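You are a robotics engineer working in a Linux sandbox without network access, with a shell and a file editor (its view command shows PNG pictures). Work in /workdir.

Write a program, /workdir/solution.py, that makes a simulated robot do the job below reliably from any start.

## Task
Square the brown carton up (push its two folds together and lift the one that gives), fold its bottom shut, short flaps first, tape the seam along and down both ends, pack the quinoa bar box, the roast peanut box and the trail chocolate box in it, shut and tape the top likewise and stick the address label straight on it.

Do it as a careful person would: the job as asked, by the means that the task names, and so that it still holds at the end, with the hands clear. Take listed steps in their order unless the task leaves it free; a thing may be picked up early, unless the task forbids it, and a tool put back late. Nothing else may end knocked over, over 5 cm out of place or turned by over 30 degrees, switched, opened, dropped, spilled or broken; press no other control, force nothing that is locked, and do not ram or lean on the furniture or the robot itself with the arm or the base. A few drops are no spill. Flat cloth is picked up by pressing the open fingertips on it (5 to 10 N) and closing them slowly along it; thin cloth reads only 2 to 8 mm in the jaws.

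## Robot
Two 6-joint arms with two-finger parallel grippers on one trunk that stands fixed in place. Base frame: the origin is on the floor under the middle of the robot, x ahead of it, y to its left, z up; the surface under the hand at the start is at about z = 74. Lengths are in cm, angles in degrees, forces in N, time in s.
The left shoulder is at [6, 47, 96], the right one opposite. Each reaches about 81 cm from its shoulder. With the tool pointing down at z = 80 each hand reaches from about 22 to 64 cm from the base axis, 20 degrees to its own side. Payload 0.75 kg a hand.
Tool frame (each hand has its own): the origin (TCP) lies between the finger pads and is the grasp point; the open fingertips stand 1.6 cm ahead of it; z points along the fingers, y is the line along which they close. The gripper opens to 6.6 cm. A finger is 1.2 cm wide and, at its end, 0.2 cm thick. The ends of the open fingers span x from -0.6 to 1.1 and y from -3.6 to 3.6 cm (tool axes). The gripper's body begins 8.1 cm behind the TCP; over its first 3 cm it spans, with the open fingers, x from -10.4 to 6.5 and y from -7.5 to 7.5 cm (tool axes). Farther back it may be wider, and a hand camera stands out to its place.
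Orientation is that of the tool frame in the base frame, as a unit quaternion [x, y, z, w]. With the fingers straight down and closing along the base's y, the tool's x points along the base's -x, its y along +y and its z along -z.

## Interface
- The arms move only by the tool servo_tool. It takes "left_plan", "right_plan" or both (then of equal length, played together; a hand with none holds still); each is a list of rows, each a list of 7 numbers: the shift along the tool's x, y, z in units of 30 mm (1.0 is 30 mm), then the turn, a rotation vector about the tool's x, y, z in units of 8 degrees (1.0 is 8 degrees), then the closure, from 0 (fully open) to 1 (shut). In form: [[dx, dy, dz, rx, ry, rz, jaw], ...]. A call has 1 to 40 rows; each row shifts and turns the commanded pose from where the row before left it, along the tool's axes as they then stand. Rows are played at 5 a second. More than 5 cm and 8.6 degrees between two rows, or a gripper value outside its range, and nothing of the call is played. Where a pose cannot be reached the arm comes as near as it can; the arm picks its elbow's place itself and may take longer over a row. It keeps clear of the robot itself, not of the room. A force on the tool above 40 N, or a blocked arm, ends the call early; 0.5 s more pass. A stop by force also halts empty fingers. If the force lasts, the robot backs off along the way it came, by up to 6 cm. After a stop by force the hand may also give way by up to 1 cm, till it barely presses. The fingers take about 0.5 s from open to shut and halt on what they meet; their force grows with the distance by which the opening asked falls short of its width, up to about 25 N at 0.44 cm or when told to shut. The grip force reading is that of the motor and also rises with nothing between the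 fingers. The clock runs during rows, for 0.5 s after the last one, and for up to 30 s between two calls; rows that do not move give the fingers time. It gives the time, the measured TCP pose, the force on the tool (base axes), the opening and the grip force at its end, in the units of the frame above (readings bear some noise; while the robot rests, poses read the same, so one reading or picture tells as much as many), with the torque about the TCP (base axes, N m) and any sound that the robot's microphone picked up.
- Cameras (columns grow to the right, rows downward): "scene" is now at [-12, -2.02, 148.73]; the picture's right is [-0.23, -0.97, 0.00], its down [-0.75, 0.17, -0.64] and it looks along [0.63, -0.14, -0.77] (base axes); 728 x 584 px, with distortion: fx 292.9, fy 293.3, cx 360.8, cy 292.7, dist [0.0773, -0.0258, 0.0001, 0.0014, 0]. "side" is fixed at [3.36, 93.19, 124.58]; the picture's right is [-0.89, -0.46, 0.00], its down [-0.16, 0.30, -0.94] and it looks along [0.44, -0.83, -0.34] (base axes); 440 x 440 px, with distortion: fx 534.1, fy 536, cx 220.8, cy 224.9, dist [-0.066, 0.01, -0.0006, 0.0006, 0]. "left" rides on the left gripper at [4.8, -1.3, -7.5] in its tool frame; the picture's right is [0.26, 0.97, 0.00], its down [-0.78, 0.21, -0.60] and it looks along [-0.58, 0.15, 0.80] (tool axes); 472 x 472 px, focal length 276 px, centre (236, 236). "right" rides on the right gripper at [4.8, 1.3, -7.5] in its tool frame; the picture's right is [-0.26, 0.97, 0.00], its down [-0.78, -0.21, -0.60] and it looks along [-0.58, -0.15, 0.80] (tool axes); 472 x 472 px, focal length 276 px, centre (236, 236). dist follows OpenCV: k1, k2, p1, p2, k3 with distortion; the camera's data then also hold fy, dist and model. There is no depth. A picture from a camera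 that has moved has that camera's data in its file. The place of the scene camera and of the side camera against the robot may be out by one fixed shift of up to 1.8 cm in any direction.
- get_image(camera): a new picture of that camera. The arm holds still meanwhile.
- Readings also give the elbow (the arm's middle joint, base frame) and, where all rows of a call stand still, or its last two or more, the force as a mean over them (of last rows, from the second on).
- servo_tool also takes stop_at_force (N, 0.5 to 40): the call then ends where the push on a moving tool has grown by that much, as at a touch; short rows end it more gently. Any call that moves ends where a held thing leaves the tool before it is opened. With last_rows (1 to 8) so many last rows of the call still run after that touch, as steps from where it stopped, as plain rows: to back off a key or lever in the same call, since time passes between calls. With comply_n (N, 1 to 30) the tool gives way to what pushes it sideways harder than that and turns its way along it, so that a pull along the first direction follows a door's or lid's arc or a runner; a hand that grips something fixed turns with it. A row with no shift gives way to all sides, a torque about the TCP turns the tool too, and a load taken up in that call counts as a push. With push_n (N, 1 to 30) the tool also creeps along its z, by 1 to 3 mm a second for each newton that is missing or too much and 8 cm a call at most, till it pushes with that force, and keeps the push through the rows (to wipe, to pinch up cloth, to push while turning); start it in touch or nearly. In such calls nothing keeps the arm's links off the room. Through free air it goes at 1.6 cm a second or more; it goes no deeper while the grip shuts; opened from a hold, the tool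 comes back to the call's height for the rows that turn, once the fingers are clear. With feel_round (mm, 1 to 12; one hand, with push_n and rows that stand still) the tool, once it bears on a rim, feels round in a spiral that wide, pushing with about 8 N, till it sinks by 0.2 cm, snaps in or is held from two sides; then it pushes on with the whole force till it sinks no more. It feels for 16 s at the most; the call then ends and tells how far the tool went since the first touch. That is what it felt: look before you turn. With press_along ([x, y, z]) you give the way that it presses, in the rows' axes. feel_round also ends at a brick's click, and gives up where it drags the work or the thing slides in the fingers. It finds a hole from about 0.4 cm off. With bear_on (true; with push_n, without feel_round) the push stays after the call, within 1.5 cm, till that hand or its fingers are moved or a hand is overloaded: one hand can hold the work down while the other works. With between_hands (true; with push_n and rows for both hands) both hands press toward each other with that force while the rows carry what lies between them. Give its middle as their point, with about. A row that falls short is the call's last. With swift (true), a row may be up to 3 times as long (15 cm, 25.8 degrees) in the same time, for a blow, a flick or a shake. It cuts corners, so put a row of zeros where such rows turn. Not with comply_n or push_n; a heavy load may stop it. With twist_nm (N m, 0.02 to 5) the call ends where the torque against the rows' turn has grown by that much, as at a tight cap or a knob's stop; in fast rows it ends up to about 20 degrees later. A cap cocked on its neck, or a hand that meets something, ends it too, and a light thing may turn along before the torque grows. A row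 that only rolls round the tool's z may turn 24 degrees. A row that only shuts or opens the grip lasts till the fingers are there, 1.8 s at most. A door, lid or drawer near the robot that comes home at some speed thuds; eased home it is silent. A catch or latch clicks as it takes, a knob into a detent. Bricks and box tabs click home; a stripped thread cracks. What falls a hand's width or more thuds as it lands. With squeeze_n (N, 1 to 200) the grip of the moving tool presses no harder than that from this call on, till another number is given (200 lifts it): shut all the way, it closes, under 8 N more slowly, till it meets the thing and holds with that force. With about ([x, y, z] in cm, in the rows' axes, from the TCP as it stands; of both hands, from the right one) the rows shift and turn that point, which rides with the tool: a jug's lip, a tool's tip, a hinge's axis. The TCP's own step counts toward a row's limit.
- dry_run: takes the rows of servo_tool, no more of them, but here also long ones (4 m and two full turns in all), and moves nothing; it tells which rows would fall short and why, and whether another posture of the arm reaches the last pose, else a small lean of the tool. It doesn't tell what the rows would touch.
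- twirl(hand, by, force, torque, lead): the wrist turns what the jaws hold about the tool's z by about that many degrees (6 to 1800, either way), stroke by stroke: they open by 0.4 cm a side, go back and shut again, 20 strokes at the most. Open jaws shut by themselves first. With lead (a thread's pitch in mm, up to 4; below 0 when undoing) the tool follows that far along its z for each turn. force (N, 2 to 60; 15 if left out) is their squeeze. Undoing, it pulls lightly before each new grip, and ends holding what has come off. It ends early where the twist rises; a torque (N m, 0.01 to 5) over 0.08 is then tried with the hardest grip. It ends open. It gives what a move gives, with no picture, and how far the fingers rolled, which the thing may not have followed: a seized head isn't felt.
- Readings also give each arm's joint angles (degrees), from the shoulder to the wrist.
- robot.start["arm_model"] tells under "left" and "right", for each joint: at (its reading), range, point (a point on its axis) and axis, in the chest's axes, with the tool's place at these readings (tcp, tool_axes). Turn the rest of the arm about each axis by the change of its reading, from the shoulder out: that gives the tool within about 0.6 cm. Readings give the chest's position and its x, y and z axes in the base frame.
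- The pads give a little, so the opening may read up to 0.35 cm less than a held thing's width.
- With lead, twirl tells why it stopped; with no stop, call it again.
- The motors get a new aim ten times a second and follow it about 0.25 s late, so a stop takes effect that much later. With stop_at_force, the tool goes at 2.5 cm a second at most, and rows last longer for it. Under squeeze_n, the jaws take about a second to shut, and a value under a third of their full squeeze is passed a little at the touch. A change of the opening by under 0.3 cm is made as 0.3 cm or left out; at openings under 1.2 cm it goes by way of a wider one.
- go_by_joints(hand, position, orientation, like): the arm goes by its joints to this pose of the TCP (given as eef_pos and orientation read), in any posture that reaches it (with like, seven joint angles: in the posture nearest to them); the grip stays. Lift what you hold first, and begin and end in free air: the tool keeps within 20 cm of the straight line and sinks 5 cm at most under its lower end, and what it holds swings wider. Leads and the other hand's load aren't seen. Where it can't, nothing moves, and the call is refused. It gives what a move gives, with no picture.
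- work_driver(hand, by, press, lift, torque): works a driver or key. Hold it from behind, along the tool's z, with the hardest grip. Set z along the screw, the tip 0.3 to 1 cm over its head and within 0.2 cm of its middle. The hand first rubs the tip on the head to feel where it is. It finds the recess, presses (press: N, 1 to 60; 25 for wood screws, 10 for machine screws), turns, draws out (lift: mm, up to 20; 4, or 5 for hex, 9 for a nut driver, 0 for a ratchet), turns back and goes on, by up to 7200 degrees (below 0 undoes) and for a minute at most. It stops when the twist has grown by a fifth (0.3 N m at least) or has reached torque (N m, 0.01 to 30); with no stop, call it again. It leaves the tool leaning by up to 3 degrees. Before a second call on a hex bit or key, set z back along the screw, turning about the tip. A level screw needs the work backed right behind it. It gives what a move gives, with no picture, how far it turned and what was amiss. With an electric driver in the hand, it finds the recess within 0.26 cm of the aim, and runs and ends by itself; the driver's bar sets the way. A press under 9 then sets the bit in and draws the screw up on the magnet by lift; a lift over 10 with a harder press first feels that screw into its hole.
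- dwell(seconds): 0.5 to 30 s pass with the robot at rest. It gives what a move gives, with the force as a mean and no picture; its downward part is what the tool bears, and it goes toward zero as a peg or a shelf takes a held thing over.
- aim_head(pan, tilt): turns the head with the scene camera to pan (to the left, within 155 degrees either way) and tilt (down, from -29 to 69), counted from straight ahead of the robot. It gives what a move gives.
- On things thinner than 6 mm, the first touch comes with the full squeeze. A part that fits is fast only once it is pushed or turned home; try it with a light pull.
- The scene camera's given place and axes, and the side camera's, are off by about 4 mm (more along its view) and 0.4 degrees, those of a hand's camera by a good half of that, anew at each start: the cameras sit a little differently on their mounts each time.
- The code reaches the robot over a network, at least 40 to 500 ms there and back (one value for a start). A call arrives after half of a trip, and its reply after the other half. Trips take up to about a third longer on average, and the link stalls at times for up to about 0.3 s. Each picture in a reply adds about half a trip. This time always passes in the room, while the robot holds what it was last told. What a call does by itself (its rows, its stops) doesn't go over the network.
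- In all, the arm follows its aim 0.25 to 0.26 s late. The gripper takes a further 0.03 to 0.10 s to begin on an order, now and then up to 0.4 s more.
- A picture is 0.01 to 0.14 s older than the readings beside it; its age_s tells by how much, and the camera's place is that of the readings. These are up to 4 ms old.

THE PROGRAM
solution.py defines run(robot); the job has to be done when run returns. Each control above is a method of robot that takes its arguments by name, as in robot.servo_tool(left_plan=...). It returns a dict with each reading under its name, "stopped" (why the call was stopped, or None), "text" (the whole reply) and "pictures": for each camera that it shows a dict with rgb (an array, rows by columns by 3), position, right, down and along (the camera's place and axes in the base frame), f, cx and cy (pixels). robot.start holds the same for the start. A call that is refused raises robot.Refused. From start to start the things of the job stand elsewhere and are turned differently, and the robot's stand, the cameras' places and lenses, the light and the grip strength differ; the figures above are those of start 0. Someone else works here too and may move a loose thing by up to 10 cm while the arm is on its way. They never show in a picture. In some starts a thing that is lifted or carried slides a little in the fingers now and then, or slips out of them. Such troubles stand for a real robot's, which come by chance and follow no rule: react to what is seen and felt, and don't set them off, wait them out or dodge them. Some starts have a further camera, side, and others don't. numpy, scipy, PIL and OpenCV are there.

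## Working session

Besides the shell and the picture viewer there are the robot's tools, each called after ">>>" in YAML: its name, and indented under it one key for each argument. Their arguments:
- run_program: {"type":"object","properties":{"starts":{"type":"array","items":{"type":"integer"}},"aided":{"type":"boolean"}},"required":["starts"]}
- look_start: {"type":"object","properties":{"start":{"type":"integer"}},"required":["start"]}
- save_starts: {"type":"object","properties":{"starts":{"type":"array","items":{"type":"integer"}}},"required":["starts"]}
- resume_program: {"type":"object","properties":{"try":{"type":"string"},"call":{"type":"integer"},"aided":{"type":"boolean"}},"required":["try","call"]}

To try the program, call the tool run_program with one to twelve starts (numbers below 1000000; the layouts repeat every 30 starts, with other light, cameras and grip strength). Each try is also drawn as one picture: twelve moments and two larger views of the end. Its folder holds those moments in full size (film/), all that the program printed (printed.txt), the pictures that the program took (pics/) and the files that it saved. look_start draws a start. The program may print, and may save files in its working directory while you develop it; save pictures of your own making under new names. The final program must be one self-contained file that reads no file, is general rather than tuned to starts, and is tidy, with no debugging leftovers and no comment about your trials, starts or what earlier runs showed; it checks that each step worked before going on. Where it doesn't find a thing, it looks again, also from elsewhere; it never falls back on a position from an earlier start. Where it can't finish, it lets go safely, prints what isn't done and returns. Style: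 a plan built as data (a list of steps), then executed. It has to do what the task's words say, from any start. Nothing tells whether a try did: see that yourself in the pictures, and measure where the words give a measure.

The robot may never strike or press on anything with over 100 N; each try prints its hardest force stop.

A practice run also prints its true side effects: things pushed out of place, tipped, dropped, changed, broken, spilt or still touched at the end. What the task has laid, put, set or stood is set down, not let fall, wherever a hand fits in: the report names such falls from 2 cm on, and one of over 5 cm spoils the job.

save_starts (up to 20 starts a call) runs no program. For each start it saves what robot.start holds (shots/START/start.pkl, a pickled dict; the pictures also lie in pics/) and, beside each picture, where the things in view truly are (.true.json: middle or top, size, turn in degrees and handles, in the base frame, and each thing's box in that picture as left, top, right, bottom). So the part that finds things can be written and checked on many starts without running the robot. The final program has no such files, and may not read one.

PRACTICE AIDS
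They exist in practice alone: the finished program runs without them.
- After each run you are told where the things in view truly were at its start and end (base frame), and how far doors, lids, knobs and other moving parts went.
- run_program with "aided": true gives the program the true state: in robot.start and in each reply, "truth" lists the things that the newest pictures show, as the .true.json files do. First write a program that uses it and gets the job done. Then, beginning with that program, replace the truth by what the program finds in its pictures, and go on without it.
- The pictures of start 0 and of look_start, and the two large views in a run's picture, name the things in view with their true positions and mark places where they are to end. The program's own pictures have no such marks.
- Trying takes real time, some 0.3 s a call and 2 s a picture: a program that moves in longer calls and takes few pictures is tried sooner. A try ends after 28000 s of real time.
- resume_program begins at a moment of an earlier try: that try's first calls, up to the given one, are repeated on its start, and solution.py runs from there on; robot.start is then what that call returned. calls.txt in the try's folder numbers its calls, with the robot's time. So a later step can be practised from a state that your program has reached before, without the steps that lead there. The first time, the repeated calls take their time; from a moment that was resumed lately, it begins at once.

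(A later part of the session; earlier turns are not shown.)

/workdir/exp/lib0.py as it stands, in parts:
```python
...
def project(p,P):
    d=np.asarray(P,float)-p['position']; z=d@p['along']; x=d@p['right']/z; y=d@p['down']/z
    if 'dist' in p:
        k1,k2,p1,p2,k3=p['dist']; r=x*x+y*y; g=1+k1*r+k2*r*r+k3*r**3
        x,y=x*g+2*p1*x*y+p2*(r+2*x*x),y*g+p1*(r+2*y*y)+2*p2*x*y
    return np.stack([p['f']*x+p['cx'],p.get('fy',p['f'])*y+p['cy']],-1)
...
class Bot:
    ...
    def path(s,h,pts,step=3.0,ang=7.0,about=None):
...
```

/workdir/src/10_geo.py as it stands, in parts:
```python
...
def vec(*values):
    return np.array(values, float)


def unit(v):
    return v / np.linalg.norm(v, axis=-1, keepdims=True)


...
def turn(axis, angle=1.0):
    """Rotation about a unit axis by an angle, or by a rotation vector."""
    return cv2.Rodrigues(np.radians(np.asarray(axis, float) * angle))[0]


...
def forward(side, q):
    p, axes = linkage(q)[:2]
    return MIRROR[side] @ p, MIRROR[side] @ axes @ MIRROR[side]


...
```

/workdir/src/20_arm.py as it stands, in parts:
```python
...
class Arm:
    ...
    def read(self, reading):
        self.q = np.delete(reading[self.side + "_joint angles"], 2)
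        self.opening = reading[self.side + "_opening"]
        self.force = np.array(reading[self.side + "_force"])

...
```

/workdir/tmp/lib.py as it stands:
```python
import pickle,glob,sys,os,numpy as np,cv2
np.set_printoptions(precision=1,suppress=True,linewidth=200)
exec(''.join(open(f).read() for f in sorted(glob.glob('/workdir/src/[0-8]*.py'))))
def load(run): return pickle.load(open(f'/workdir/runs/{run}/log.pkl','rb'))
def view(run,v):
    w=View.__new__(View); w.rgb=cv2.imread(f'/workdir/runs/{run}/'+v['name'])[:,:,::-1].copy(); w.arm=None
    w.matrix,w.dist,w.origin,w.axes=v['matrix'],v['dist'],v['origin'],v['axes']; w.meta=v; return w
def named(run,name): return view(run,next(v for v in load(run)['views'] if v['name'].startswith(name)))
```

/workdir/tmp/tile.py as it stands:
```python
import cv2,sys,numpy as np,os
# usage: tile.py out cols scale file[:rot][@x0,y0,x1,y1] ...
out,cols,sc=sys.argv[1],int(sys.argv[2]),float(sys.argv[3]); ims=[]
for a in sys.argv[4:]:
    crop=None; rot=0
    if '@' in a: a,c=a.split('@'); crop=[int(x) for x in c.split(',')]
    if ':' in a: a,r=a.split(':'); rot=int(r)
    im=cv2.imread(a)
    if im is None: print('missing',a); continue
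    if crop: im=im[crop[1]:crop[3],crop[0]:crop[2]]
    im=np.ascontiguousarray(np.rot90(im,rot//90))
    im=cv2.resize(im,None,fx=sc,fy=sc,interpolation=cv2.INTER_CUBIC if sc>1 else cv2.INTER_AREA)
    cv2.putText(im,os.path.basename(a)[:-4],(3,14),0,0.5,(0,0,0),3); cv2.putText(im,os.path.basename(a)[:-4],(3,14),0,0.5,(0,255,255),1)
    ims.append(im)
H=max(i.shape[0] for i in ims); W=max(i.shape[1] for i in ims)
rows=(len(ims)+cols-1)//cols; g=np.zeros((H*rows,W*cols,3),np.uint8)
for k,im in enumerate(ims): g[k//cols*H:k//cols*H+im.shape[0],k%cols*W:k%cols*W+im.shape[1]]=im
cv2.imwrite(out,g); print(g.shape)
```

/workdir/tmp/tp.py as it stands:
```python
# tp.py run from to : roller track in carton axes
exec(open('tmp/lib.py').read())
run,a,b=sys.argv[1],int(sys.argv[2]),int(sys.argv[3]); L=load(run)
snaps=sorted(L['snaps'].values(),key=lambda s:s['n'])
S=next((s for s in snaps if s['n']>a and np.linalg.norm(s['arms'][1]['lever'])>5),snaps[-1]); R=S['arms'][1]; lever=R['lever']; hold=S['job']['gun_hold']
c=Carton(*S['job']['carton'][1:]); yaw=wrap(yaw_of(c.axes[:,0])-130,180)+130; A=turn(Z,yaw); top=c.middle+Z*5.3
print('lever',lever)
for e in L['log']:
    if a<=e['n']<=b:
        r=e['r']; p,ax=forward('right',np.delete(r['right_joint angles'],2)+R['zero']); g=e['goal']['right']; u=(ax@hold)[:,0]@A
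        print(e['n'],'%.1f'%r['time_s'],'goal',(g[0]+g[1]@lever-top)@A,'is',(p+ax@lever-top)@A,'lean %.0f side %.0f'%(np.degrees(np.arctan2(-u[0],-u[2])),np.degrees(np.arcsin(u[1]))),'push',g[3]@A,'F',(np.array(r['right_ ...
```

```bash
cd /workdir && python3 tmp/tp.py 051_start3 236 270; python3 tmp/tp.py 054_start3 503 529;  python3 tmp/tp.py 055_start3 503 532; python3 tmp/tp.py 058_start7 207 232; python3 tmp/tile.py tmp/t.png 3 1.6 runs/066_start0/293rfar.png@80,100,380,360 runs/066_start0/251sup.png@280,130,500,350 runs/066_start0/261stop.png@280,130,500,350
```

```text
lever [13.   3.3 13.1]
237 504.1 goal [-14.5   0.   -5. ] is [-14.4   0.   -5.2] lean -25 side 0 push [0. 0. 0.] F [ 2.  2. -4.] 2.19 
238 505.8 goal [-12.5   0.   -5. ] is [-12.7   0.2  -5.7] lean -25 side 1 push [ 5.  0. -0.] F [-7. -2. -4.] 2.19 
239 507.0 goal [-12.5   0.   -5. ] is [-10.9  -0.1  -5.9] lean -26 side 1 push [14. -0. -0.] F [-12.  -3.  -3.] 2.38 
240 508.0 goal [-12.5   0.   -4. ] is [-11.   -0.2  -4.8] lean -25 side 2 push [14. -0. -0.] F [-7. -1. -8.] 2.38 
241 508.9 goal [-12.5   0.   -3. ] is [-11.   -0.2  -3.8] lean -25 side 2 push [14. -0. -0.] F [-8. -1. -8.] 2.38 rip
242 509.9 goal [-12.5   0.   -2. ] is [-10.9  -0.2  -2.9] lean -25 side 2 push [14. -0. -0.] F [-10.  -2.  -7.] 2.38 rip
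243 510.9 goal [-12.5   0.   -1. ] is [-10.9  -0.4  -1.9] lean -25 side 1 push [14. -0. -0.] F [-8. -1. -8.] 2.38 
244 511.8 goal [-12.5   0.   -0.4] is [-10.9  -0.3  -1.3] lean -25 side 1 push [14. -0. -0.] F [-8.  0. -7.] 2.38 
245 513.4 goal [-12.5   0.   -0.6] is [-12.8  -0.1  -1. ] lean -25 side 0 push [0. 0. 0.] F [-2. -3. -5.] 2.21 
247 519.9 goal [-10.5   0.    1.2] is [-10.6  -0.3   1.1] lean -1 side -0 push [  0.   0. -12.] F [-1.  1. 10.] 2.19 rip
249 524.8 goal [-3.   0.   1.2] is [-2.  -0.2  1.1] lean 6 side -0 push [  3.  -0. -12.] F [-2. -4.  9.] 2.19 rip, rip
251 532.0 goal [-3.   0.   1.2] is [-1.9 -0.2  1.2] lean 6 side -0 push [  3.  -0. -12.] F [-2. -4.  8.] 2.19 rip
252 540.5 goal [ 8.3 -0.   1.1] is [ 8.5 -0.1  0.7] lean 34 side 0 push [  2.1  -0.  -12. ] F [-4.  4.  2.] 2.26 rip, rip, rip, rip, rip
253 543.4 goal [10.9 -0.   1.2] is [11.2  0.   0.5] lean 41 side 1 push [  1.   0. -11.] F [-4.  4. -0.] 2.26 rip
255 548.9 goal [12.6 -0.  -1. ] is [13.  -0.3 -1.3] lean 61 side 0 push [0. 0. 0.] F [ 5. -5. -4.] 2.19 
257 553.2 goal [12.6 -0.  -3.6] is [10.7 -0.6 -4.4] lean 61 side 2 push [-14.   0.  -0.] F [ 7. -1. -8.] 2.35 rip, rip
259 558.5 goal [12.9 -0.  -3.6] is [13.5 -0.2 -3.5] lean 39 side -0 push [0. 0. 0.] F [-3.  4. -5.] 2.34 snap
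261 563.8 goal [ 0.  -0.   9.2] is [-0.1 -0.1  9.3] lean 9 side 0 push [0. 0. 0.] F [-0.  2. -7.] 2.34 
262 566.3 goal [ 0.  -0.   9.2] is [ 0.1 -0.1  9.2] lean 9 side -0 push [0. 0. 0.] F [-0.  2. -7.] 2.34 
263 571.3 goal [ 0.  -0.   9.2] is [ 0.1 -0.1  9.2] lean 9 side -0 push [0. 0. 0.] F [-1.  2. -7.] 2.34 
264 579.9 goal [-46.5  14.5  25.8] is [-46.6  14.3  26. ] lean 128 side -51 push [0. 0. 0.] F [-5. -2. -4.] 2.19 
266 585.0 goal [-44.3  12.1 -15.8] is [-43.9  11.7 -15.6] lean 72 side -56 push [0. 0. 0.] F [-1. -1. -0.] 2.19 
267 586.5 goal [-44.3  12.1 -18.3] is [-43.8  11.5 -18. ] lean 72 side -56 push [0. 0. 0.] F [2. 1. 1.] 2.19 
268 589.2 goal [-41.9  15.7 -12.8] is [-41.5  15.2 -12.6] lean 72 side -56 push [0. 0. 0.] F [-2. -0. -3.] 6.57 
269 591.8 goal [-44.9  12.8  24.1] is [-44.8  12.9  24.3] lean 126 side -55 push [0. 0. 0.] F [ 0. -1. -2.] 6.57 
270 598.7 goal [-13.   50.9  -1. ] is [-12.9  50.9  -1.2] lean -34 side 26 push [0. 0. 0.] F [0. 0. 1.] 6.57 
lever [13.   3.3 13.1]
503 1093.7 goal [-12.6  -0.   -0.6] is [-12.7   0.1  -1.1] lean -25 side 0 push [0. 0. 0.] F [-1. -0. -7.] 2.26 rip, snap, rip
505 1100.2 goal [-10.5   0.    1.2] is [-11.1  -0.6   1.8] lean -0 side -1 push [  0.   0. -12.] F [-4. -3. 17.] 2.19 rip
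507 1105.1 goal [-3.  -0.   1.2] is [-2.3 -0.5  1.8] lean 7 side -1 push [  3.  -0. -12.] F [-3. -3. 10.] 2.19 rip, rip, rip
509 1112.5 goal [-3.  -0.   1.2] is [-2.3 -0.4  1.7] lean 7 side -1 push [  3.  -0. -12.] F [-2. -3.  9.] 2.19 
510 1121.1 goal [8.3 0.  1.1] is [8.3 0.2 0.7] lean 34 side 0 push [  2.1   0.  -12. ] F [-4.  3.  4.] 2.33 rip, rip, rip
511 1123.9 goal [10.9  0.   1.2] is [11.1  0.3  0.5] lean 42 side 1 push [  1.   0. -11.] F [-3.  4.  0.] 2.33 
513 1129.4 goal [12.6 -0.  -1. ] is [13.  -0.  -1.4] lean 61 side 0 push [0. 0. 0.] F [ 4. -5. -6.] 2.19 
515 1133.7 goal [12.6 -0.  -3.6] is [ 9.7 -0.1 -4.4] lean 62 side 4 push [-14.   0.  -0.] F [ 6. -2. -8.] 2.51 snap
517 1139.0 goal [12.9 -0.  -3.6] is [13.6 -0.  -3.7] lean 38 side 0 push [0. 0. 0.] F [-3.  4. -4.] 2.29 
519 1144.3 goal [0.  0.  9.2] is [0.  0.  9.1] lean 9 side 0 push [0. 0. 0.] F [-0.  0. -7.] 2.28 
520 1146.8 goal [0.  0.  9.2] is [0.2 0.  9.1] lean 9 side 0 push [0. 0. 0.] F [ 0.  1. -7.] 2.28 
521 1152.8 goal [0.  0.  9.2] is [0.2 0.  9.1] lean 9 side 0 push [0. 0. 0.] F [ 0. -1. -6.] 2.28 
522 1161.6 goal [-46.2  15.9  33.2] is [-46.3  15.5  33.5] lean 127 side -50 push [0. 0. 0.] F [-5. -2. -4.] 2.18 
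524 1166.9 goal [-44.   13.4  -8.5] is [-43.5  12.9  -8.2] lean 72 side -55 push [0. 0. 0.] F [-0.  1. -0.] 2.19 
525 1168.5 goal [-44.   13.4 -11. ] is [-43.4  12.5 -10.6] lean 72 side -55 push [0. 0. 0.] F [ 3.  2. -0.] 2.19 
526 1170.8 goal [-41.5  17.   -5.4] is [-41.1  16.3  -5.2] lean 72 side -55 push [0. 0. 0.] F [-3. -2. -3.] 6.6 
527 1173.6 goal [-44.6  14.1  31.5] is [-44.6  14.1  31.8] lean 126 side -54 push [0. 0. 0.] F [-1.  0. -1.] 6.6 
528 1180.6 goal [-12.1  51.6   6.4] is [-11.7  51.7   6.2] lean -35 side 26 push [0. 0. 0.] F [ 0. -0.  1.] 6.6 
lever [13.   3.3 13.1]
503 1088.1 goal [-12.5   0.   -4. ] is [-12.6   0.3  -5. ] lean -25 side 1 push [ 5. -0. -0.] F [-10.  -5.  -5.] 2.2 rip
504 1092.6 goal [-12.5   0.   -0.6] is [-12.9  -0.   -1. ] lean -25 side -0 push [0. 0. 0.] F [-4. -4. -6.] 2.21 snap, rip, snap, rip
506 1099.1 goal [-10.6  -0.    1.2] is [-10.6  -0.2   1. ] lean -1 side -0 push [  0.   0. -12.] F [-2. -4. 14.] 2.19 rip
508 1104.0 goal [-3.  -0.   1.2] is [-2.  -0.2  1.1] lean 7 side -0 push [  3.  -0. -12.] F [-2. -3.  6.] 2.19 rip, rip, rip
510 1111.3 goal [-3.  -0.   1.2] is [-1.9 -0.2  1.1] lean 6 side -0 push [  3.  -0. -12.] F [-1. -4.  6.] 2.19 
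511 1119.9 goal [ 8.3 -0.   1.1] is [8.5 0.2 0.6] lean 34 side 1 push [  2.1   0.  -12. ] F [-4.  4.  4.] 2.26 rip, rip, rip, rip, rip
512 1122.7 goal [10.9 -0.   1.2] is [10.9  0.2  0.5] lean 42 side 1 push [  1.   0. -11.] F [-3.  4.  2.] 2.26 rip
514 1128.2 goal [12.5 -0.  -1. ] is [13.  -0.2 -1.1] lean 60 side 0 push [0. 0. 0.] F [ 3. -3. -5.] 2.19 
516 1132.1 goal [12.5 -0.  -3.6] is [10.8 -0.2 -4.3] lean 61 side 2 push [-14.   0.  -0.] F [11. -3. -6.] 2.35 rip, rip, snap, rip
518 1137.4 goal [13.   0.  -3.6] is [13.4  0.  -3.6] lean 39 side 0 push [0. 0. 0.] F [-4.  4. -4.] 2.35 snap
520 1142.7 goal [0.  0.  9.2] is [ 0. -0.  9.] lean 9 side 0 push [0. 0. 0.] F [-0. -0. -7.] 2.34 
521 1145.4 goal [0.  0.  9.2] is [ 0.2 -0.   9. ] lean 9 side 0 push [0. 0. 0.] F [ 0. -0. -7.] 2.32 
522 1151.4 goal [0.  0.  9.2] is [ 0.2 -0.   9. ] lean 9 side 0 push [0. 0. 0.] F [ 0. -1. -6.] 2.31 
523 1160.0 goal [-45.6  14.6  33. ] is [-45.7  14.2  33.6] lean 128 side -51 push [0. 0. 0.] F [-5. -2. -4.] 2.19 
525 1165.3 goal [-43.5  12.4  -8.4] is [-42.9  12.   -8.5] lean 71 side -56 push [0. 0. 0.] F [-0.  0. -0.] 2.19 
526 1166.8 goal [-43.5  12.4 -10.9] is [-43.   11.6 -10.5] lean 72 side -56 push [0. 0. 0.] F [ 3.  2. -0.] 2.19 
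527 1169.2 goal [-41.2  16.   -5.4] is [-40.7  15.5  -5.2] lean 72 side -56 push [0. 0. 0.] F [-3. -2. -3.] 6.6 
528 1171.8 goal [-44.   12.9  31.4] is [-44.   12.9  31.4] lean 127 side -55 push [0. 0. 0.] F [-0.  0. -1.] 6.6 
529 1178.8 goal [-12.   51.6   6.4] is [-12.   51.6   6.5] lean -34 side 26 push [0. 0. 0.] F [-1.  0.  1.] 6.6 
532 1184.9 goal [-28.2   3.3 -12.3] is [-28.3   3.1 -12.3] lean 27 side -0 push [0. 0. 0.] F [2. 4. 0.] 6.6 
lever [15.2  3.3 10.6]
208 436.6 goal [-47.6   6.8 -15. ] is [-47.8   7.  -14.9] lean 90 side -58 push [0. 0. 0.] F [2. 1. 1.] 6.59 
209 437.7 goal [-47.8   7.  -14.9] is [-47.8   6.9 -15. ] lean 90 side -58 push [0. 0. 0.] F [2. 3. 3.] 2.21 
210 443.7 goal [-47.8   9.5  26.6] is [-47.8   9.3  26.3] lean 140 side -49 push [0. 0. 0.] F [-1. -1. -6.] 2.18 
212 449.3 goal [-47.8   9.5  26.6] is [-47.7   9.3  26.4] lean 141 side -49 push [0. 0. 0.] F [-1. -1. -5.] 2.18 
213 452.6 goal [-47.8   9.5  26.6] is [-47.7   9.3  26.4] lean 141 side -49 push [0. 0. 0.] F [ 0. -1. -5.] 2.18 
214 459.4 goal [-15.3  -5.1   3. ] is [-15.2  -5.3   3.8] lean -25 side 1 push [0. 0. 0.] F [ 6.  6. -6.] 2.18 
216 461.4 goal [-15.2  -1.7  -3.7] is [-15.5  -2.   -3.3] lean -24 side 11 push [0. 0. 0.] F [ 1.  1. -3.] 2.18 
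217 463.1 goal [-13.2  -1.5  -3.7] is [-13.3  -1.4  -4.6] lean -24 side 13 push [ 5.   0.3 -0. ] F [-7. -5. -4.] 2.21 
218 468.0 goal [-13.2  -1.5  -0.1] is [-13.3  -1.6  -0.6] lean -24 side 12 push [0. 0. 0.] F [-7. -9. -1.] 2.27 rip
220 474.6 goal [-11.   -1.4   1.7] is [-12.9  -0.1  -0.5] lean 2 side 13 push [  0.   0. -12.] F [-3. -0. -3.] 2.18 rip
222 479.5 goal [-3.4 -0.8  1.7] is [-8.2  0.1 -0.4] lean 14 side 13 push [  3.    0.2 -12. ] F [-11.  -9.  -2.] 2.73 
224 486.6 goal [-3.4 -0.8  1.7] is [-1.4 -0.2 -0.6] lean 7 side 13 push [  3.    0.2 -12. ] F [-0. -5. -4.] 2.18 snap
225 495.4 goal [ 8.  -0.   1.5] is [ 8.1  0.6 -0.4] lean 33 side 11 push [  2.1   0.1 -12. ] F [-6.  5. -6.] 2.18 
226 498.2 goal [10.6  0.2  1.6] is [9.3 0.4 0. ] lean 42 side 11 push [  1.    0.1 -11. ] F [-8.  5. -6.] 2.21 
228 503.8 goal [12.5  0.3 -0.8] is [11.1 -0.1  0.4] lean 65 side 8 push [0. 0. 0.] F [ 3. -7.  0.] 2.29 
230 507.9 goal [12.5  0.3 -2.9] is [ 6.4 -0.6 -1.3] lean 65 side 13 push [-14.  -1.  -0.] F [-0. -1. -3.] 2.16 
232 513.4 goal [12.7  0.3 -2.9] is [ 9.7 -0.6 -1.7] lean 42 side 9 push [0. 0. 0.] F [-9.  3. -3.] 2.21 
(416, 1440, 3)
```

View /workdir/tmp/t.png

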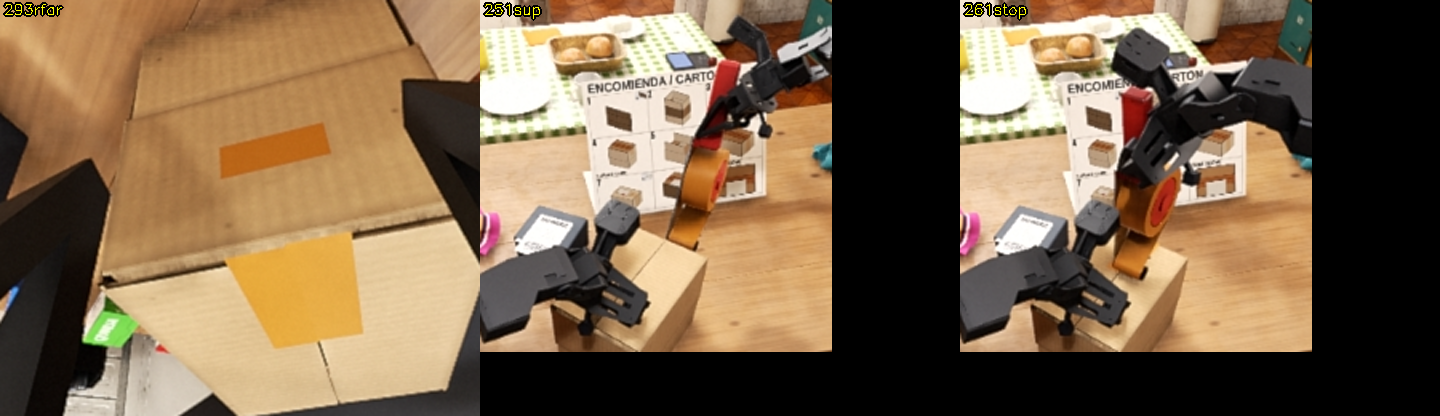

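```bash
cd /workdir && cat > tmp/gh.py <<'E'
exec(open('tmp/lib.py').read())
np.set_printoptions(precision=2)
for run in sys.argv[1:]:
    L=load(run); print(run)
    for v in L['views']:
        g=v['truth'].get('red tape gun')
        if not g or not 2<v['gap']['right']<3: continue
        p,ax=forward('right',v['q']['right']); c=vec(*g['centre']); h=vec(*g['handles'][0])
        d=ax.T@(c-h); u=unit(vec(d[0],0,d[2])); G=np.column_stack([u,-Y,np.cross(u,-Y)])
        print(v['name'],'tcp in gun',G.T@(ax.T@(p-c)),'angle %.1f'%np.degrees(np.arctan2(u[0],u[2])),'dy %.2f'%d[1],'tilt',g['tilt'],'yaw',g['yaw'],'gap',v['gap']['right'])
E
python3 tmp/gh.py 051_start3 054_start3 055_start3 066_start0; ls runs/*/*ready*.png | tail -8; python3 tmp/tile.py tmp/t.png 3 1.5 runs/066_start0/239rready.png runs/065_start0/252rlost.png@200,270,400,472 runs/065_start0/273rhome.png
```

```text
051_start3
232s.png tcp in gun [-4.23 -2.03 -1.02] angle 42.0 dy -1.79 tilt 31 yaw 15.0 gap 2.19
236s.png tcp in gun [-4.27 -1.46 -0.8 ] angle 41.7 dy -1.61 tilt 100 yaw 114.0 gap 2.19
246sup.png tcp in gun [-4.34 -1.55 -0.85] angle 42.1 dy -1.80 tilt 90 yaw 139.0 gap 2.21
248scorner.png tcp in gun [-4.29 -1.44 -0.94] angle 41.7 dy -1.61 tilt 90 yaw 144.0 gap 2.19
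250stop.png tcp in gun [-4.25 -1.38 -1.01] angle 41.8 dy -1.66 tilt 90 yaw -43.0 gap 2.19
254sedge.png tcp in gun [-3.87 -1.64 -1.25] angle 41.7 dy -2.28 tilt 89 yaw -43.0 gap 2.26
256sround.png tcp in gun [-4.1  -1.49 -1.31] angle 42.1 dy -1.71 tilt 91 yaw -42.0 gap 2.19
258sdown.png tcp in gun [-4.17 -1.12 -1.39] angle 42.0 dy -0.66 tilt 91 yaw -44.0 gap 2.35
260scut.png tcp in gun [-4.32 -1.05 -1.27] angle 41.9 dy -0.61 tilt 91 yaw -42.0 gap 2.34
265staped.png tcp in gun [-4.69 -2.07 -1.1 ] angle 42.5 dy -1.72 tilt 32 yaw 15.0 gap 2.19
054_start3
496s.png tcp in gun [-4.85 -2.   -0.98] angle 41.5 dy -1.76 tilt 30 yaw 15.0 gap 2.19
500s.png tcp in gun [-4.81 -1.53 -0.7 ] angle 41.6 dy -1.73 tilt 101 yaw 114.0 gap 2.19
504sup.png tcp in gun [-5.02 -1.79 -0.8 ] angle 42.0 dy -2.21 tilt 90 yaw 142.0 gap 2.26
506scorner.png tcp in gun [-5.07 -1.48 -1.05] angle 43.0 dy -1.66 tilt 89 yaw 164.0 gap 2.19
508stop.png tcp in gun [-5.03 -1.33 -1.14] angle 42.8 dy -1.57 tilt 90 yaw -45.0 gap 2.19
512sedge.png tcp in gun [-4.64 -1.88 -1.3 ] angle 45.1 dy -2.87 tilt 86 yaw -47.0 gap 2.33
514sround.png tcp in gun [-4.92 -1.44 -1.37] angle 41.9 dy -1.73 tilt 90 yaw -42.0 gap 2.19
516sdown.png tcp in gun [-5.19 -0.3  -1.45] angle 56.6 dy 0.32 tilt 91 yaw -62.0 gap 2.51
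518scut.png tcp in gun [-5.27 -0.99 -1.46] angle 42.9 dy -0.75 tilt 90 yaw -43.0 gap 2.29
523staped.png tcp in gun [-5.66 -2.   -1.24] angle 43.4 dy -1.76 tilt 32 yaw 16.0 gap 2.18
055_start3
497s.png tcp in gun [-4.2  -2.06 -0.98] angle 41.5 dy -1.82 tilt 30 yaw 17.0 gap 2.19
501s.png tcp in gun [-4.18 -1.56 -0.81] angle 41.6 dy -1.70 tilt 101 yaw 114.0 gap 2.19
505sup.png tcp in gun [-4.4  -1.6  -0.83] angle 42.0 dy -1.91 tilt 90 yaw 140.0 gap 2.21
507scorner.png tcp in gun [-4.32 -1.35 -0.9 ] angle 41.8 dy -1.62 tilt 90 yaw 145.0 gap 2.19
509stop.png tcp in gun [-4.29 -1.43 -1.05] angle 41.9 dy -1.61 tilt 90 yaw -45.0 gap 2.19
513sedge.png tcp in gun [-3.84 -1.66 -1.3 ] angle 41.8 dy -2.41 tilt 89 yaw -42.0 gap 2.26
515sround.png tcp in gun [-4.12 -1.5  -1.3 ] angle 41.5 dy -1.77 tilt 91 yaw -41.0 gap 2.19
517sdown.png tcp in gun [-4.2  -1.04 -1.34] angle 42.0 dy -0.60 tilt 90 yaw -44.0 gap 2.35
519scut.png tcp in gun [-4.29 -1.08 -1.29] angle 41.9 dy -0.65 tilt 90 yaw -42.0 gap 2.35
524staped.png tcp in gun [-4.57 -2.05 -1.06] angle 42.1 dy -1.77 tilt 31 yaw 17.0 gap 2.19
066_start0
243s.png tcp in gun [-4.37 -1.96 -1.31] angle 42.1 dy -1.81 tilt 23 yaw -16.0 gap 2.18
247s.png tcp in gun [-4.93 -1.27 -1.36] angle 42.3 dy -1.71 tilt 100 yaw 111.0 gap 2.18
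251sup.png tcp in gun [-4.86 -1.75 -1.32] angle 43.7 dy -2.74 tilt 89 yaw 143.0 gap 2.3
256sover.png tcp in gun [-4.96 -1.24 -1.59] angle 43.1 dy -1.77 tilt 89 yaw -128.0 gap 2.18
258scorner.png tcp in gun [-5.06 -1.1  -1.57] angle 44.6 dy -1.60 tilt 89 yaw 172.0 gap 2.18
261stop.png tcp in gun [-4.95 -1.06 -1.58] angle 44.7 dy -1.70 tilt 89 yaw -54.0 gap 2.18
267sedge.png tcp in gun [-4.67 -1.36 -1.68] angle 44.7 dy -1.73 tilt 91 yaw -48.0 gap 2.18
273sround.png tcp in gun [-4.59 -1.39 -1.73] angle 44.7 dy -1.51 tilt 91 yaw -48.0 gap 2.18
275sdown.png tcp in gun [-4.92 -0.46 -1.82] angle 58.5 dy -0.09 tilt 90 yaw -68.0 gap 2.4
277scut.png tcp in gun [-4.94 -0.61 -1.73] angle 53.1 dy -0.47 tilt 85 yaw -65.0 gap 2.3
283staped.png tcp in gun [-5.   -1.86 -1.47] angle 43.8 dy -1.64 tilt 25 yaw -15.0 gap 2.18
500s.png tcp in gun [-4.05 -1.95 -0.97] angle 40.6 dy -1.78 tilt 22 yaw -14.0 gap 2.18
505s.png tcp in gun [-4.62 -1.3  -1.26] angle 40.6 dy -1.69 tilt 101 yaw 100.0 gap 2.18
509sup.png tcp in gun [-4.82 -1.58 -1.31] angle 41.3 dy -2.17 tilt 90 yaw 127.0 gap 2.24
514sover.png tcp in gun [-4.69 -1.32 -1.41] angle 41.9 dy -1.75 tilt 90 yaw -113.0 gap 2.18
516scorner.png tcp in gun [-4.79 -1.2  -1.41] angle 43.3 dy -1.64 tilt 89 yaw -176.0 gap 2.18
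519stop.png tcp in gun [-4.59 -1.21 -1.4 ] angle 44.0 dy -1.65 tilt 87 yaw -72.0 gap 2.18
525sedge.png tcp in gun [-4.32 -1.4  -1.58] angle 42.5 dy -1.77 tilt 91 yaw -56.0 gap 2.18
531sround.png tcp in gun [-4.28 -1.48 -1.6 ] angle 43.3 dy -1.74 tilt 91 yaw -57.0 gap 2.18
533sdown.png tcp in gun [-4.51 -1.14 -1.64] angle 45.0 dy -0.88 tilt 89 yaw -62.0 gap 2.3
535scut.png tcp in gun [-4.66 -0.92 -1.57] angle 43.6 dy -0.64 tilt 89 yaw -60.0 gap 2.34
540staped.png tcp in gun [-4.59 -1.91 -1.16] angle 41.6 dy -1.69 tilt 24 yaw -14.0 gap 2.18
runs/058_start7/207rready.png
runs/064_start0/239rready.png
runs/066_start0/239rready.png
runs/066_start0/496rready.png
(708, 2124, 3)
```

View /workdir/tmp/t.png

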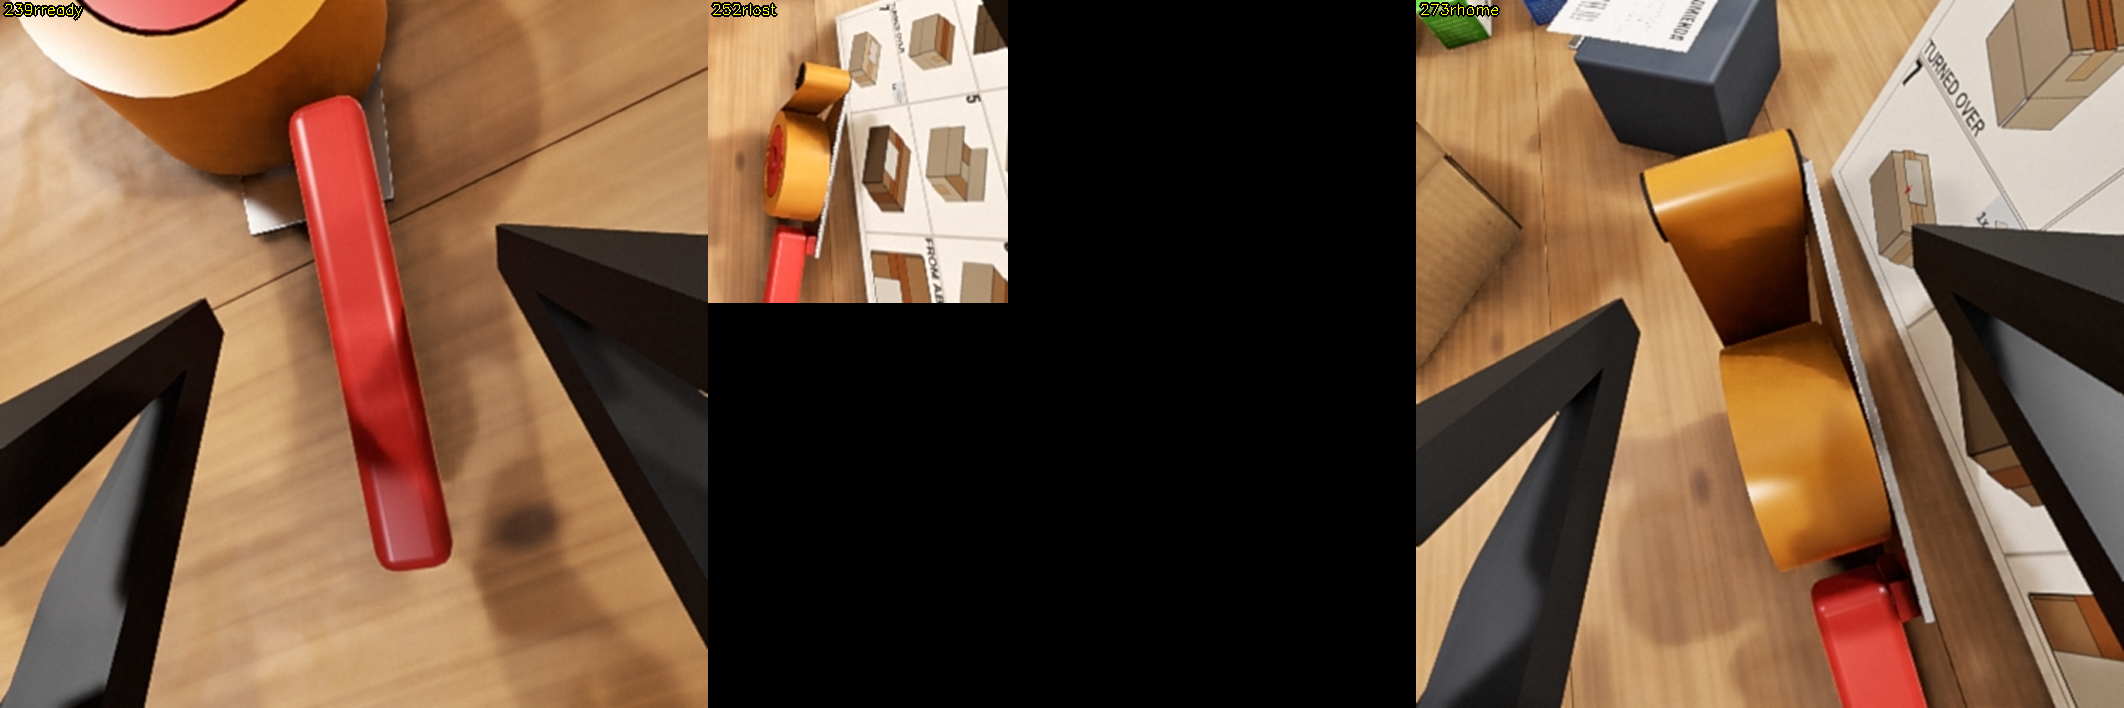

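```bash
cd /workdir && cat > tmp/q.py <<'E'
exec(open('tmp/lib.py').read())
out=[]
for run in sorted(os.listdir('runs')):
    if not os.path.exists(f'runs/{run}/log.pkl'): continue
    try: L=load(run)
    except Exception as e: continue
    if not isinstance(L,dict): continue
    for v in L.get('views',[]):
        g=v['truth'].get('red tape gun')
        if g and v['side'] and g['tilt']<3:
            w=view(run,v); A=turn(Z,g['yaw']); c=vec(*g['centre']); px=w.project(c+A@vec(14,-5,0))
            if (px>10).all() and (px<460).all(): print(run,v['name'],(w.origin-c)@A,px)
E
python3 tmp/q.py | awk '{print}' | head -40; ls runs/066_start0/film | tail -5
```

```text
022_start3 006r.png [-20.9  19.2  21.3] [168.6 342.3]
022_start3 008l.png [-11.9  71.6  40.5] [35.2 42.3]
022_start3 009r.png [-23.   19.7  25.3] [229.7 207.9]
022_start3 011l.png [-9.4 70.2 29.8] [ 11.5 211.6]
022_start3 059l.png [14.3 64.1 11.6] [199.  407.9]
055_start3 540llabel.png [22.3 62.2  9.2] [205.3 294.8]
057_start3 587rdone.png [-29.6  -4.6  34.6] [360.8 285.1]
058_start7 006r.png [-25.6  19.1  21.1] [183.  340.3]
058_start7 008l.png [-19.   71.7  40.3] [33.  63.5]
058_start7 009r.png [-28.3  19.4  25.4] [240.4 209.1]
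058_start7 205rhigh.png [-8.1 -2.9 37.7] [220.7 245.3]
064_start0 237rhigh.png [-8.  -5.8 36.5] [201.1 237.9]
066_start0 237rhigh.png [-8.  -5.7 36.6] [202.4 239.9]
066_start0 494rhigh.png [-8.1 -5.5 36.4] [200.  235.1]
07_1227s.png
08_1292s.png
09_1323s.png
10_1347s.png
11_1372s.png
```

```bash
cd /workdir && cat > tmp/q.py <<'E'
exec(open('tmp/lib.py').read())
ims=[]
for run,n,z in (('058_start7','205r',-2.7),('022_start3','009r',-2.7),('058_start7','205r',2.7),('055_start3','540l',-2.7)):
    w=named(run,n); g=w.meta['truth']['red tape gun']; A=turn(Z,g['yaw']); c=vec(*g['centre'])
    u,v=np.meshgrid(np.arange(-17,19,0.04),np.arange(9,-9,-0.04)); P=c+np.stack([u,v,0*u+z],-1)@A.T
    m=w.project(P).astype(np.float32); im=cv2.remap(w.rgb,m[...,0],m[...,1],cv2.INTER_CUBIC)[:,:,::-1].copy()
    im=(255*(im/255)**0.6).astype(np.uint8)
    for a in range(-16,19,2):
        for b in range(-8,9,2): cv2.circle(im,(int((a+17)/.04),int((9-b)/.04)),2 if a%10==0 or b==0 else 1,(255,0,0),-1)
    ims.append(im)
cv2.imwrite('tmp/t.png',np.vstack([np.hstack(ims[:2]),np.hstack(ims[2:])]))
E
python3 tmp/q.py
```

```text
(no output)
```

View /workdir/tmp/t.png

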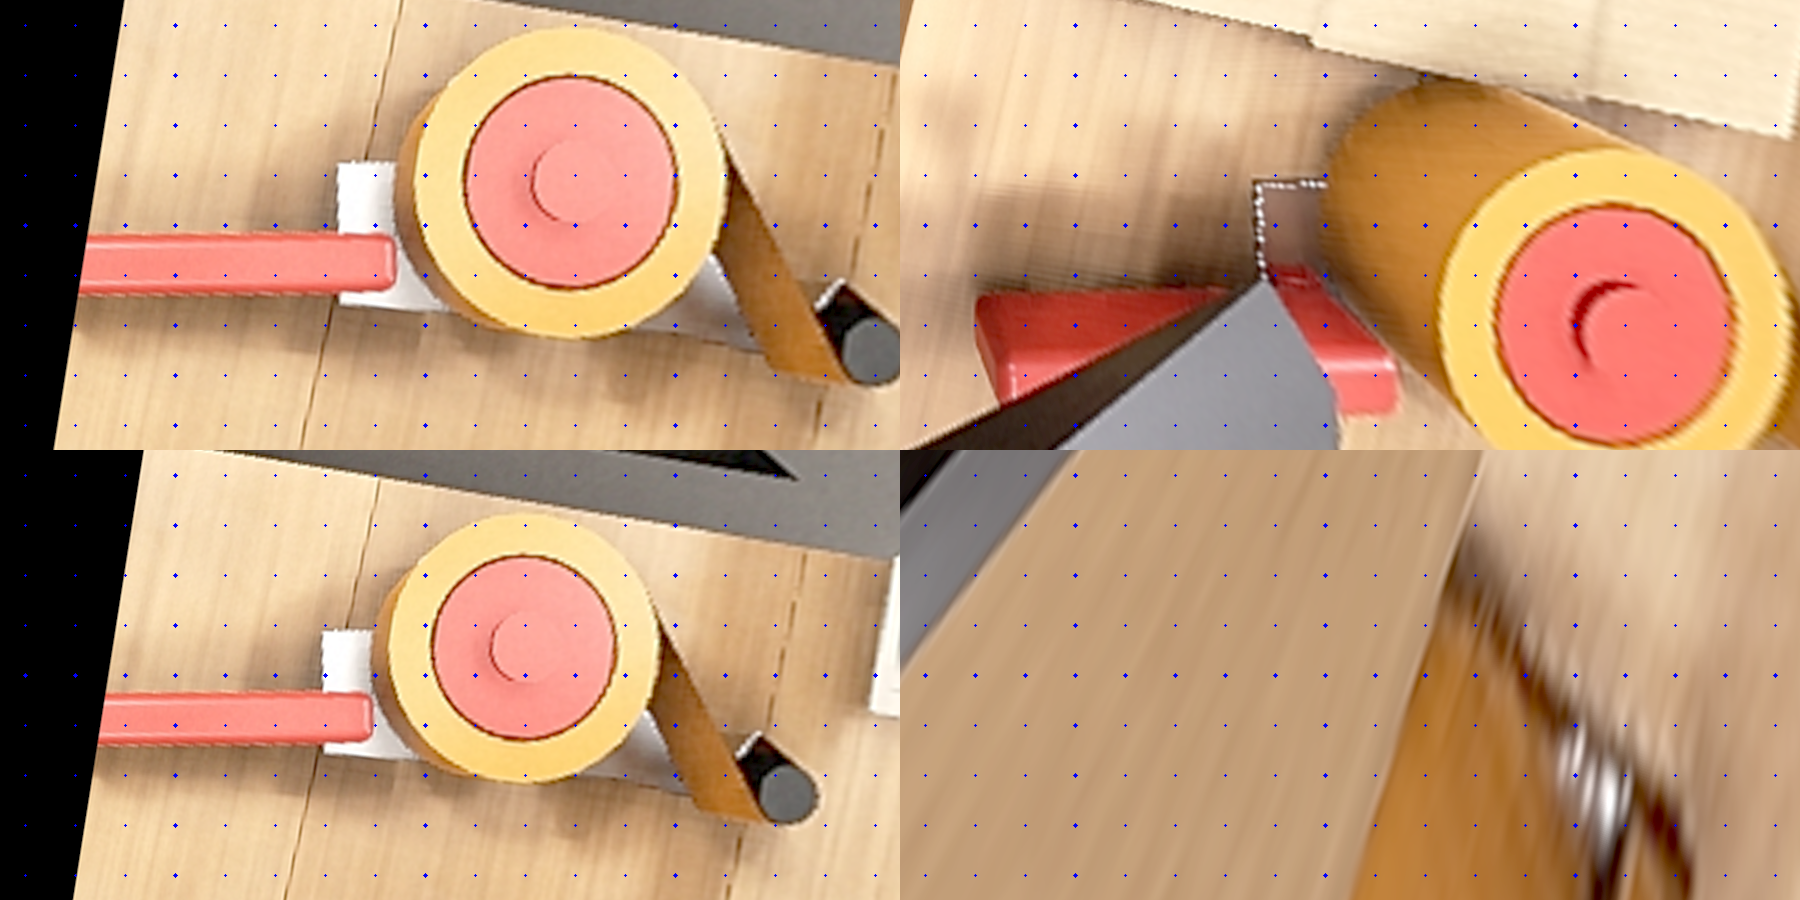

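```bash
cd /workdir && for r in 037 039 047 048 049 050; do echo == $r; grep -v "^--" runs/${r}_start3/printed.txt | grep -E "rip|snap|piv" | sed -E 's/ \[[0-9., -]*\] -?[0-9.]+ 90//' | cut -c1-170 | head -24; done
```

```text
== 037
   #177 heard: rip
   #179 heard: rip
   #181 heard: rip
== 039
pivot 10.153940399650127
   #186 heard: rip
   #190 heard: snap
   #192 heard: rip
== 047
#235 held [90.3, 90.3] piv 10 lag [ 0.  -0.1 -0.2] [ 0.  1. -7.] L [-0.   0.2 -0. ] 
pivot 9.905669487532085
#239 over [90.3, 90.3] piv 1 lag [0.1 0.1 0. ] [-0.  0. -3.] L [-0.   0.2 -0. ] 
#241 wall3 [90.3, 90.3] piv 0 lag [-0.2  0.2  0.6] [10. -2. -3.] L [-0.   0.2 -0. ] 
#243 wall5 [90.3, 90.3] piv 0 lag [-0.1  0.2  0.6] [ 9. -2. -4.] L [-0.   0.2 -0. ] 
#245 wallmid [90.3, 90.3] piv 0 lag [-0.1  0.1  0.4] [ 5. -3. -7.] L [-0.   0.2 -0. ] 
#247 wallup [90.3, 90.3] piv 1 lag [-0.1 -0.1  0.3] [ 5. -2. -6.] L [-0.   0.2 -0. ] 
   #248 heard: rip, rip, snap, rip
#250 top0 [90.3, 90.3] piv 0 lag [ 0.9 -1.1  0.1] [3. 2. 4.] L [-0.   0.2 -0. ] rip, rip, snap, rip
#252 aside [90.3, 90.3] piv 0 lag [ 1.  -1.2  0.1] [3. 3. 3.] L [-0.4  0.2 -0.2] 
   #253 heard: rip, rip
#254 top1 [90.3, 90.3] piv -0 lag [ 0.4 -0.8  0. ] [-0. -4.  2.] L [-0.4  0.2 -0.2] rip, rip
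   #255 heard: rip, rip
#256 edge [90.3, 90.3] piv -1 lag [ 1.4 -0.8  1.3] [-0. -5. -6.] L [-0.4  0.2 -0.2] rip, rip
#258 down [90.3, 90.3] piv -0 lag [-0.5  0.1  0.4] [-2.  2. -3.] L [-0.4  0.2 -0.2] 
#260 l50 [90.3, 90.3] piv 0 lag [-0.6  0.1  0.4] [-1.  9. -4.] L [-0.4  0.2 -0.2] 
#262 l40 [90.3, 90.3] piv -0 lag [-0.6  0.1  0.3] [-1.  9. -4.] L [-0.4  0.2 -0.2] 
#264 l30 [90.3, 90.3] piv -0 lag [-0.6 -0.1 -0.1] [-1.  7. -2.] L [-0.4  0.2 -0.2] 
#266 off [90.3, 90.3] piv 0 lag [ 0.1 -0.3 -0.1] [-1. -5. -6.] L [-0.4  0.2 -0.2] 
   #267 heard: snap
#270 end [90.3, 90.3] piv -1 lag [-0.2 -0.3 -0. ] [ 2.  3. -3.] L [-0.1 -0.1 -0.3] snap
== 048
w-2 [-11.3  -0.3  -2.3] rip
w0 [-11.3  -0.4  -0.2] rip
#246 wall [90.3, 90.3] piv 0 lag [ 0.6 -1.2  0.2] [ 4. -3. -7.] L [-0.2  0.  -0. ] 
t-4 [-2.3 -0.3  1. ] rip
#255 aside [90.3, 90.3] piv 1 lag [ 1.2 -1.3  0.2] [4. 3. 3.] L [-0.3  0.3 -0.1] 
t4 [ 4.7 -0.3  1.1] rip, rip, rip
t9 [ 9.8 -0.1  1. ] rip, rip, rip
c90 [11.4 -0.4 -0.5] rip
n-2 [11.3 -0.4 -2.3] rip
#265 down [90.3, 90.3] piv -1 lag [-1.2  0.6  0.3] [-2.  3. -2.] L [-0.2  0.3 -0.1] 
#273 end [90.3, 90.2] piv 1 lag [ 0.  -0.2 -0.2] [-4. -4. -8.] L [ 0.3  0.2 -0.4] snap
== 049
n-2 [10.6 -0.5 -2.7] rip
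#273 down [90.3, 90.3] piv -1 lag [-1.9  0.9  0.1] [-4.  3. -2.] L [-0.2  0.3 -0.1] 
l40 [10.6 -0.4 -3.7] snap
#283 end [90.3, 90.2] piv 1 lag [-0.  -0.2 -0.1] [-4. -5. -9.] L [ 0.1 -0.  -0.2] 
== 050
pivot 10.172765694600626
#239 wall [90.3, 90.3] piv -0 lag [-0.1  0.2  0.6] [10. -3. -3.] L [-0.1  0.2 -0. ] 
#241 up [90.3, 90.3] piv -0 lag [-0.3  0.3  0.3] [ 5.  0. -5.] L [-0.   0.2 -0. ] rip
#243 corner [90.4, 90.3] piv -0 lag [-0.3 -0.   0.1] [ 3.  0. 12.] L [-0.1  0.2  0. ] rip
#245 top [90.4, 90.3] piv -0 lag [ 0.6 -0.7  0.1] [4. 2. 7.] L [-0.1  0.2  0. ] rip, rip
#249 edge [90.4, 90.3] piv 0 lag [ 0.2 -0.   0.5] [ 0. -6.  1.] L [-0.   0.3 -0.2] rip rip, rip, rip, rip rip
#251 round [90.3, 90.3] piv 0 lag [-3.   2.1 -1.1] [ 1. -7. -2.] L [-0.   0.3 -0.2] 
#253 down [90.3, 90.3] piv -0 lag [-5.   3.5 -3. ] [1. 1. 1.] L [-0.   0.3 -0.2] rip
#255 cut [90.4, 90.3] piv -1 lag [-2.6  1.  -3.5] [ 1. -4.  8.] L [-0.   0.3 -0.2] rip, rip, rip
#260 taped [90.3, 90.3] piv -0 lag [-0.2 -0.3 -0.4] [ 4. -3. -4.] L [-0.  -0.  -0.2] rip, snap
```

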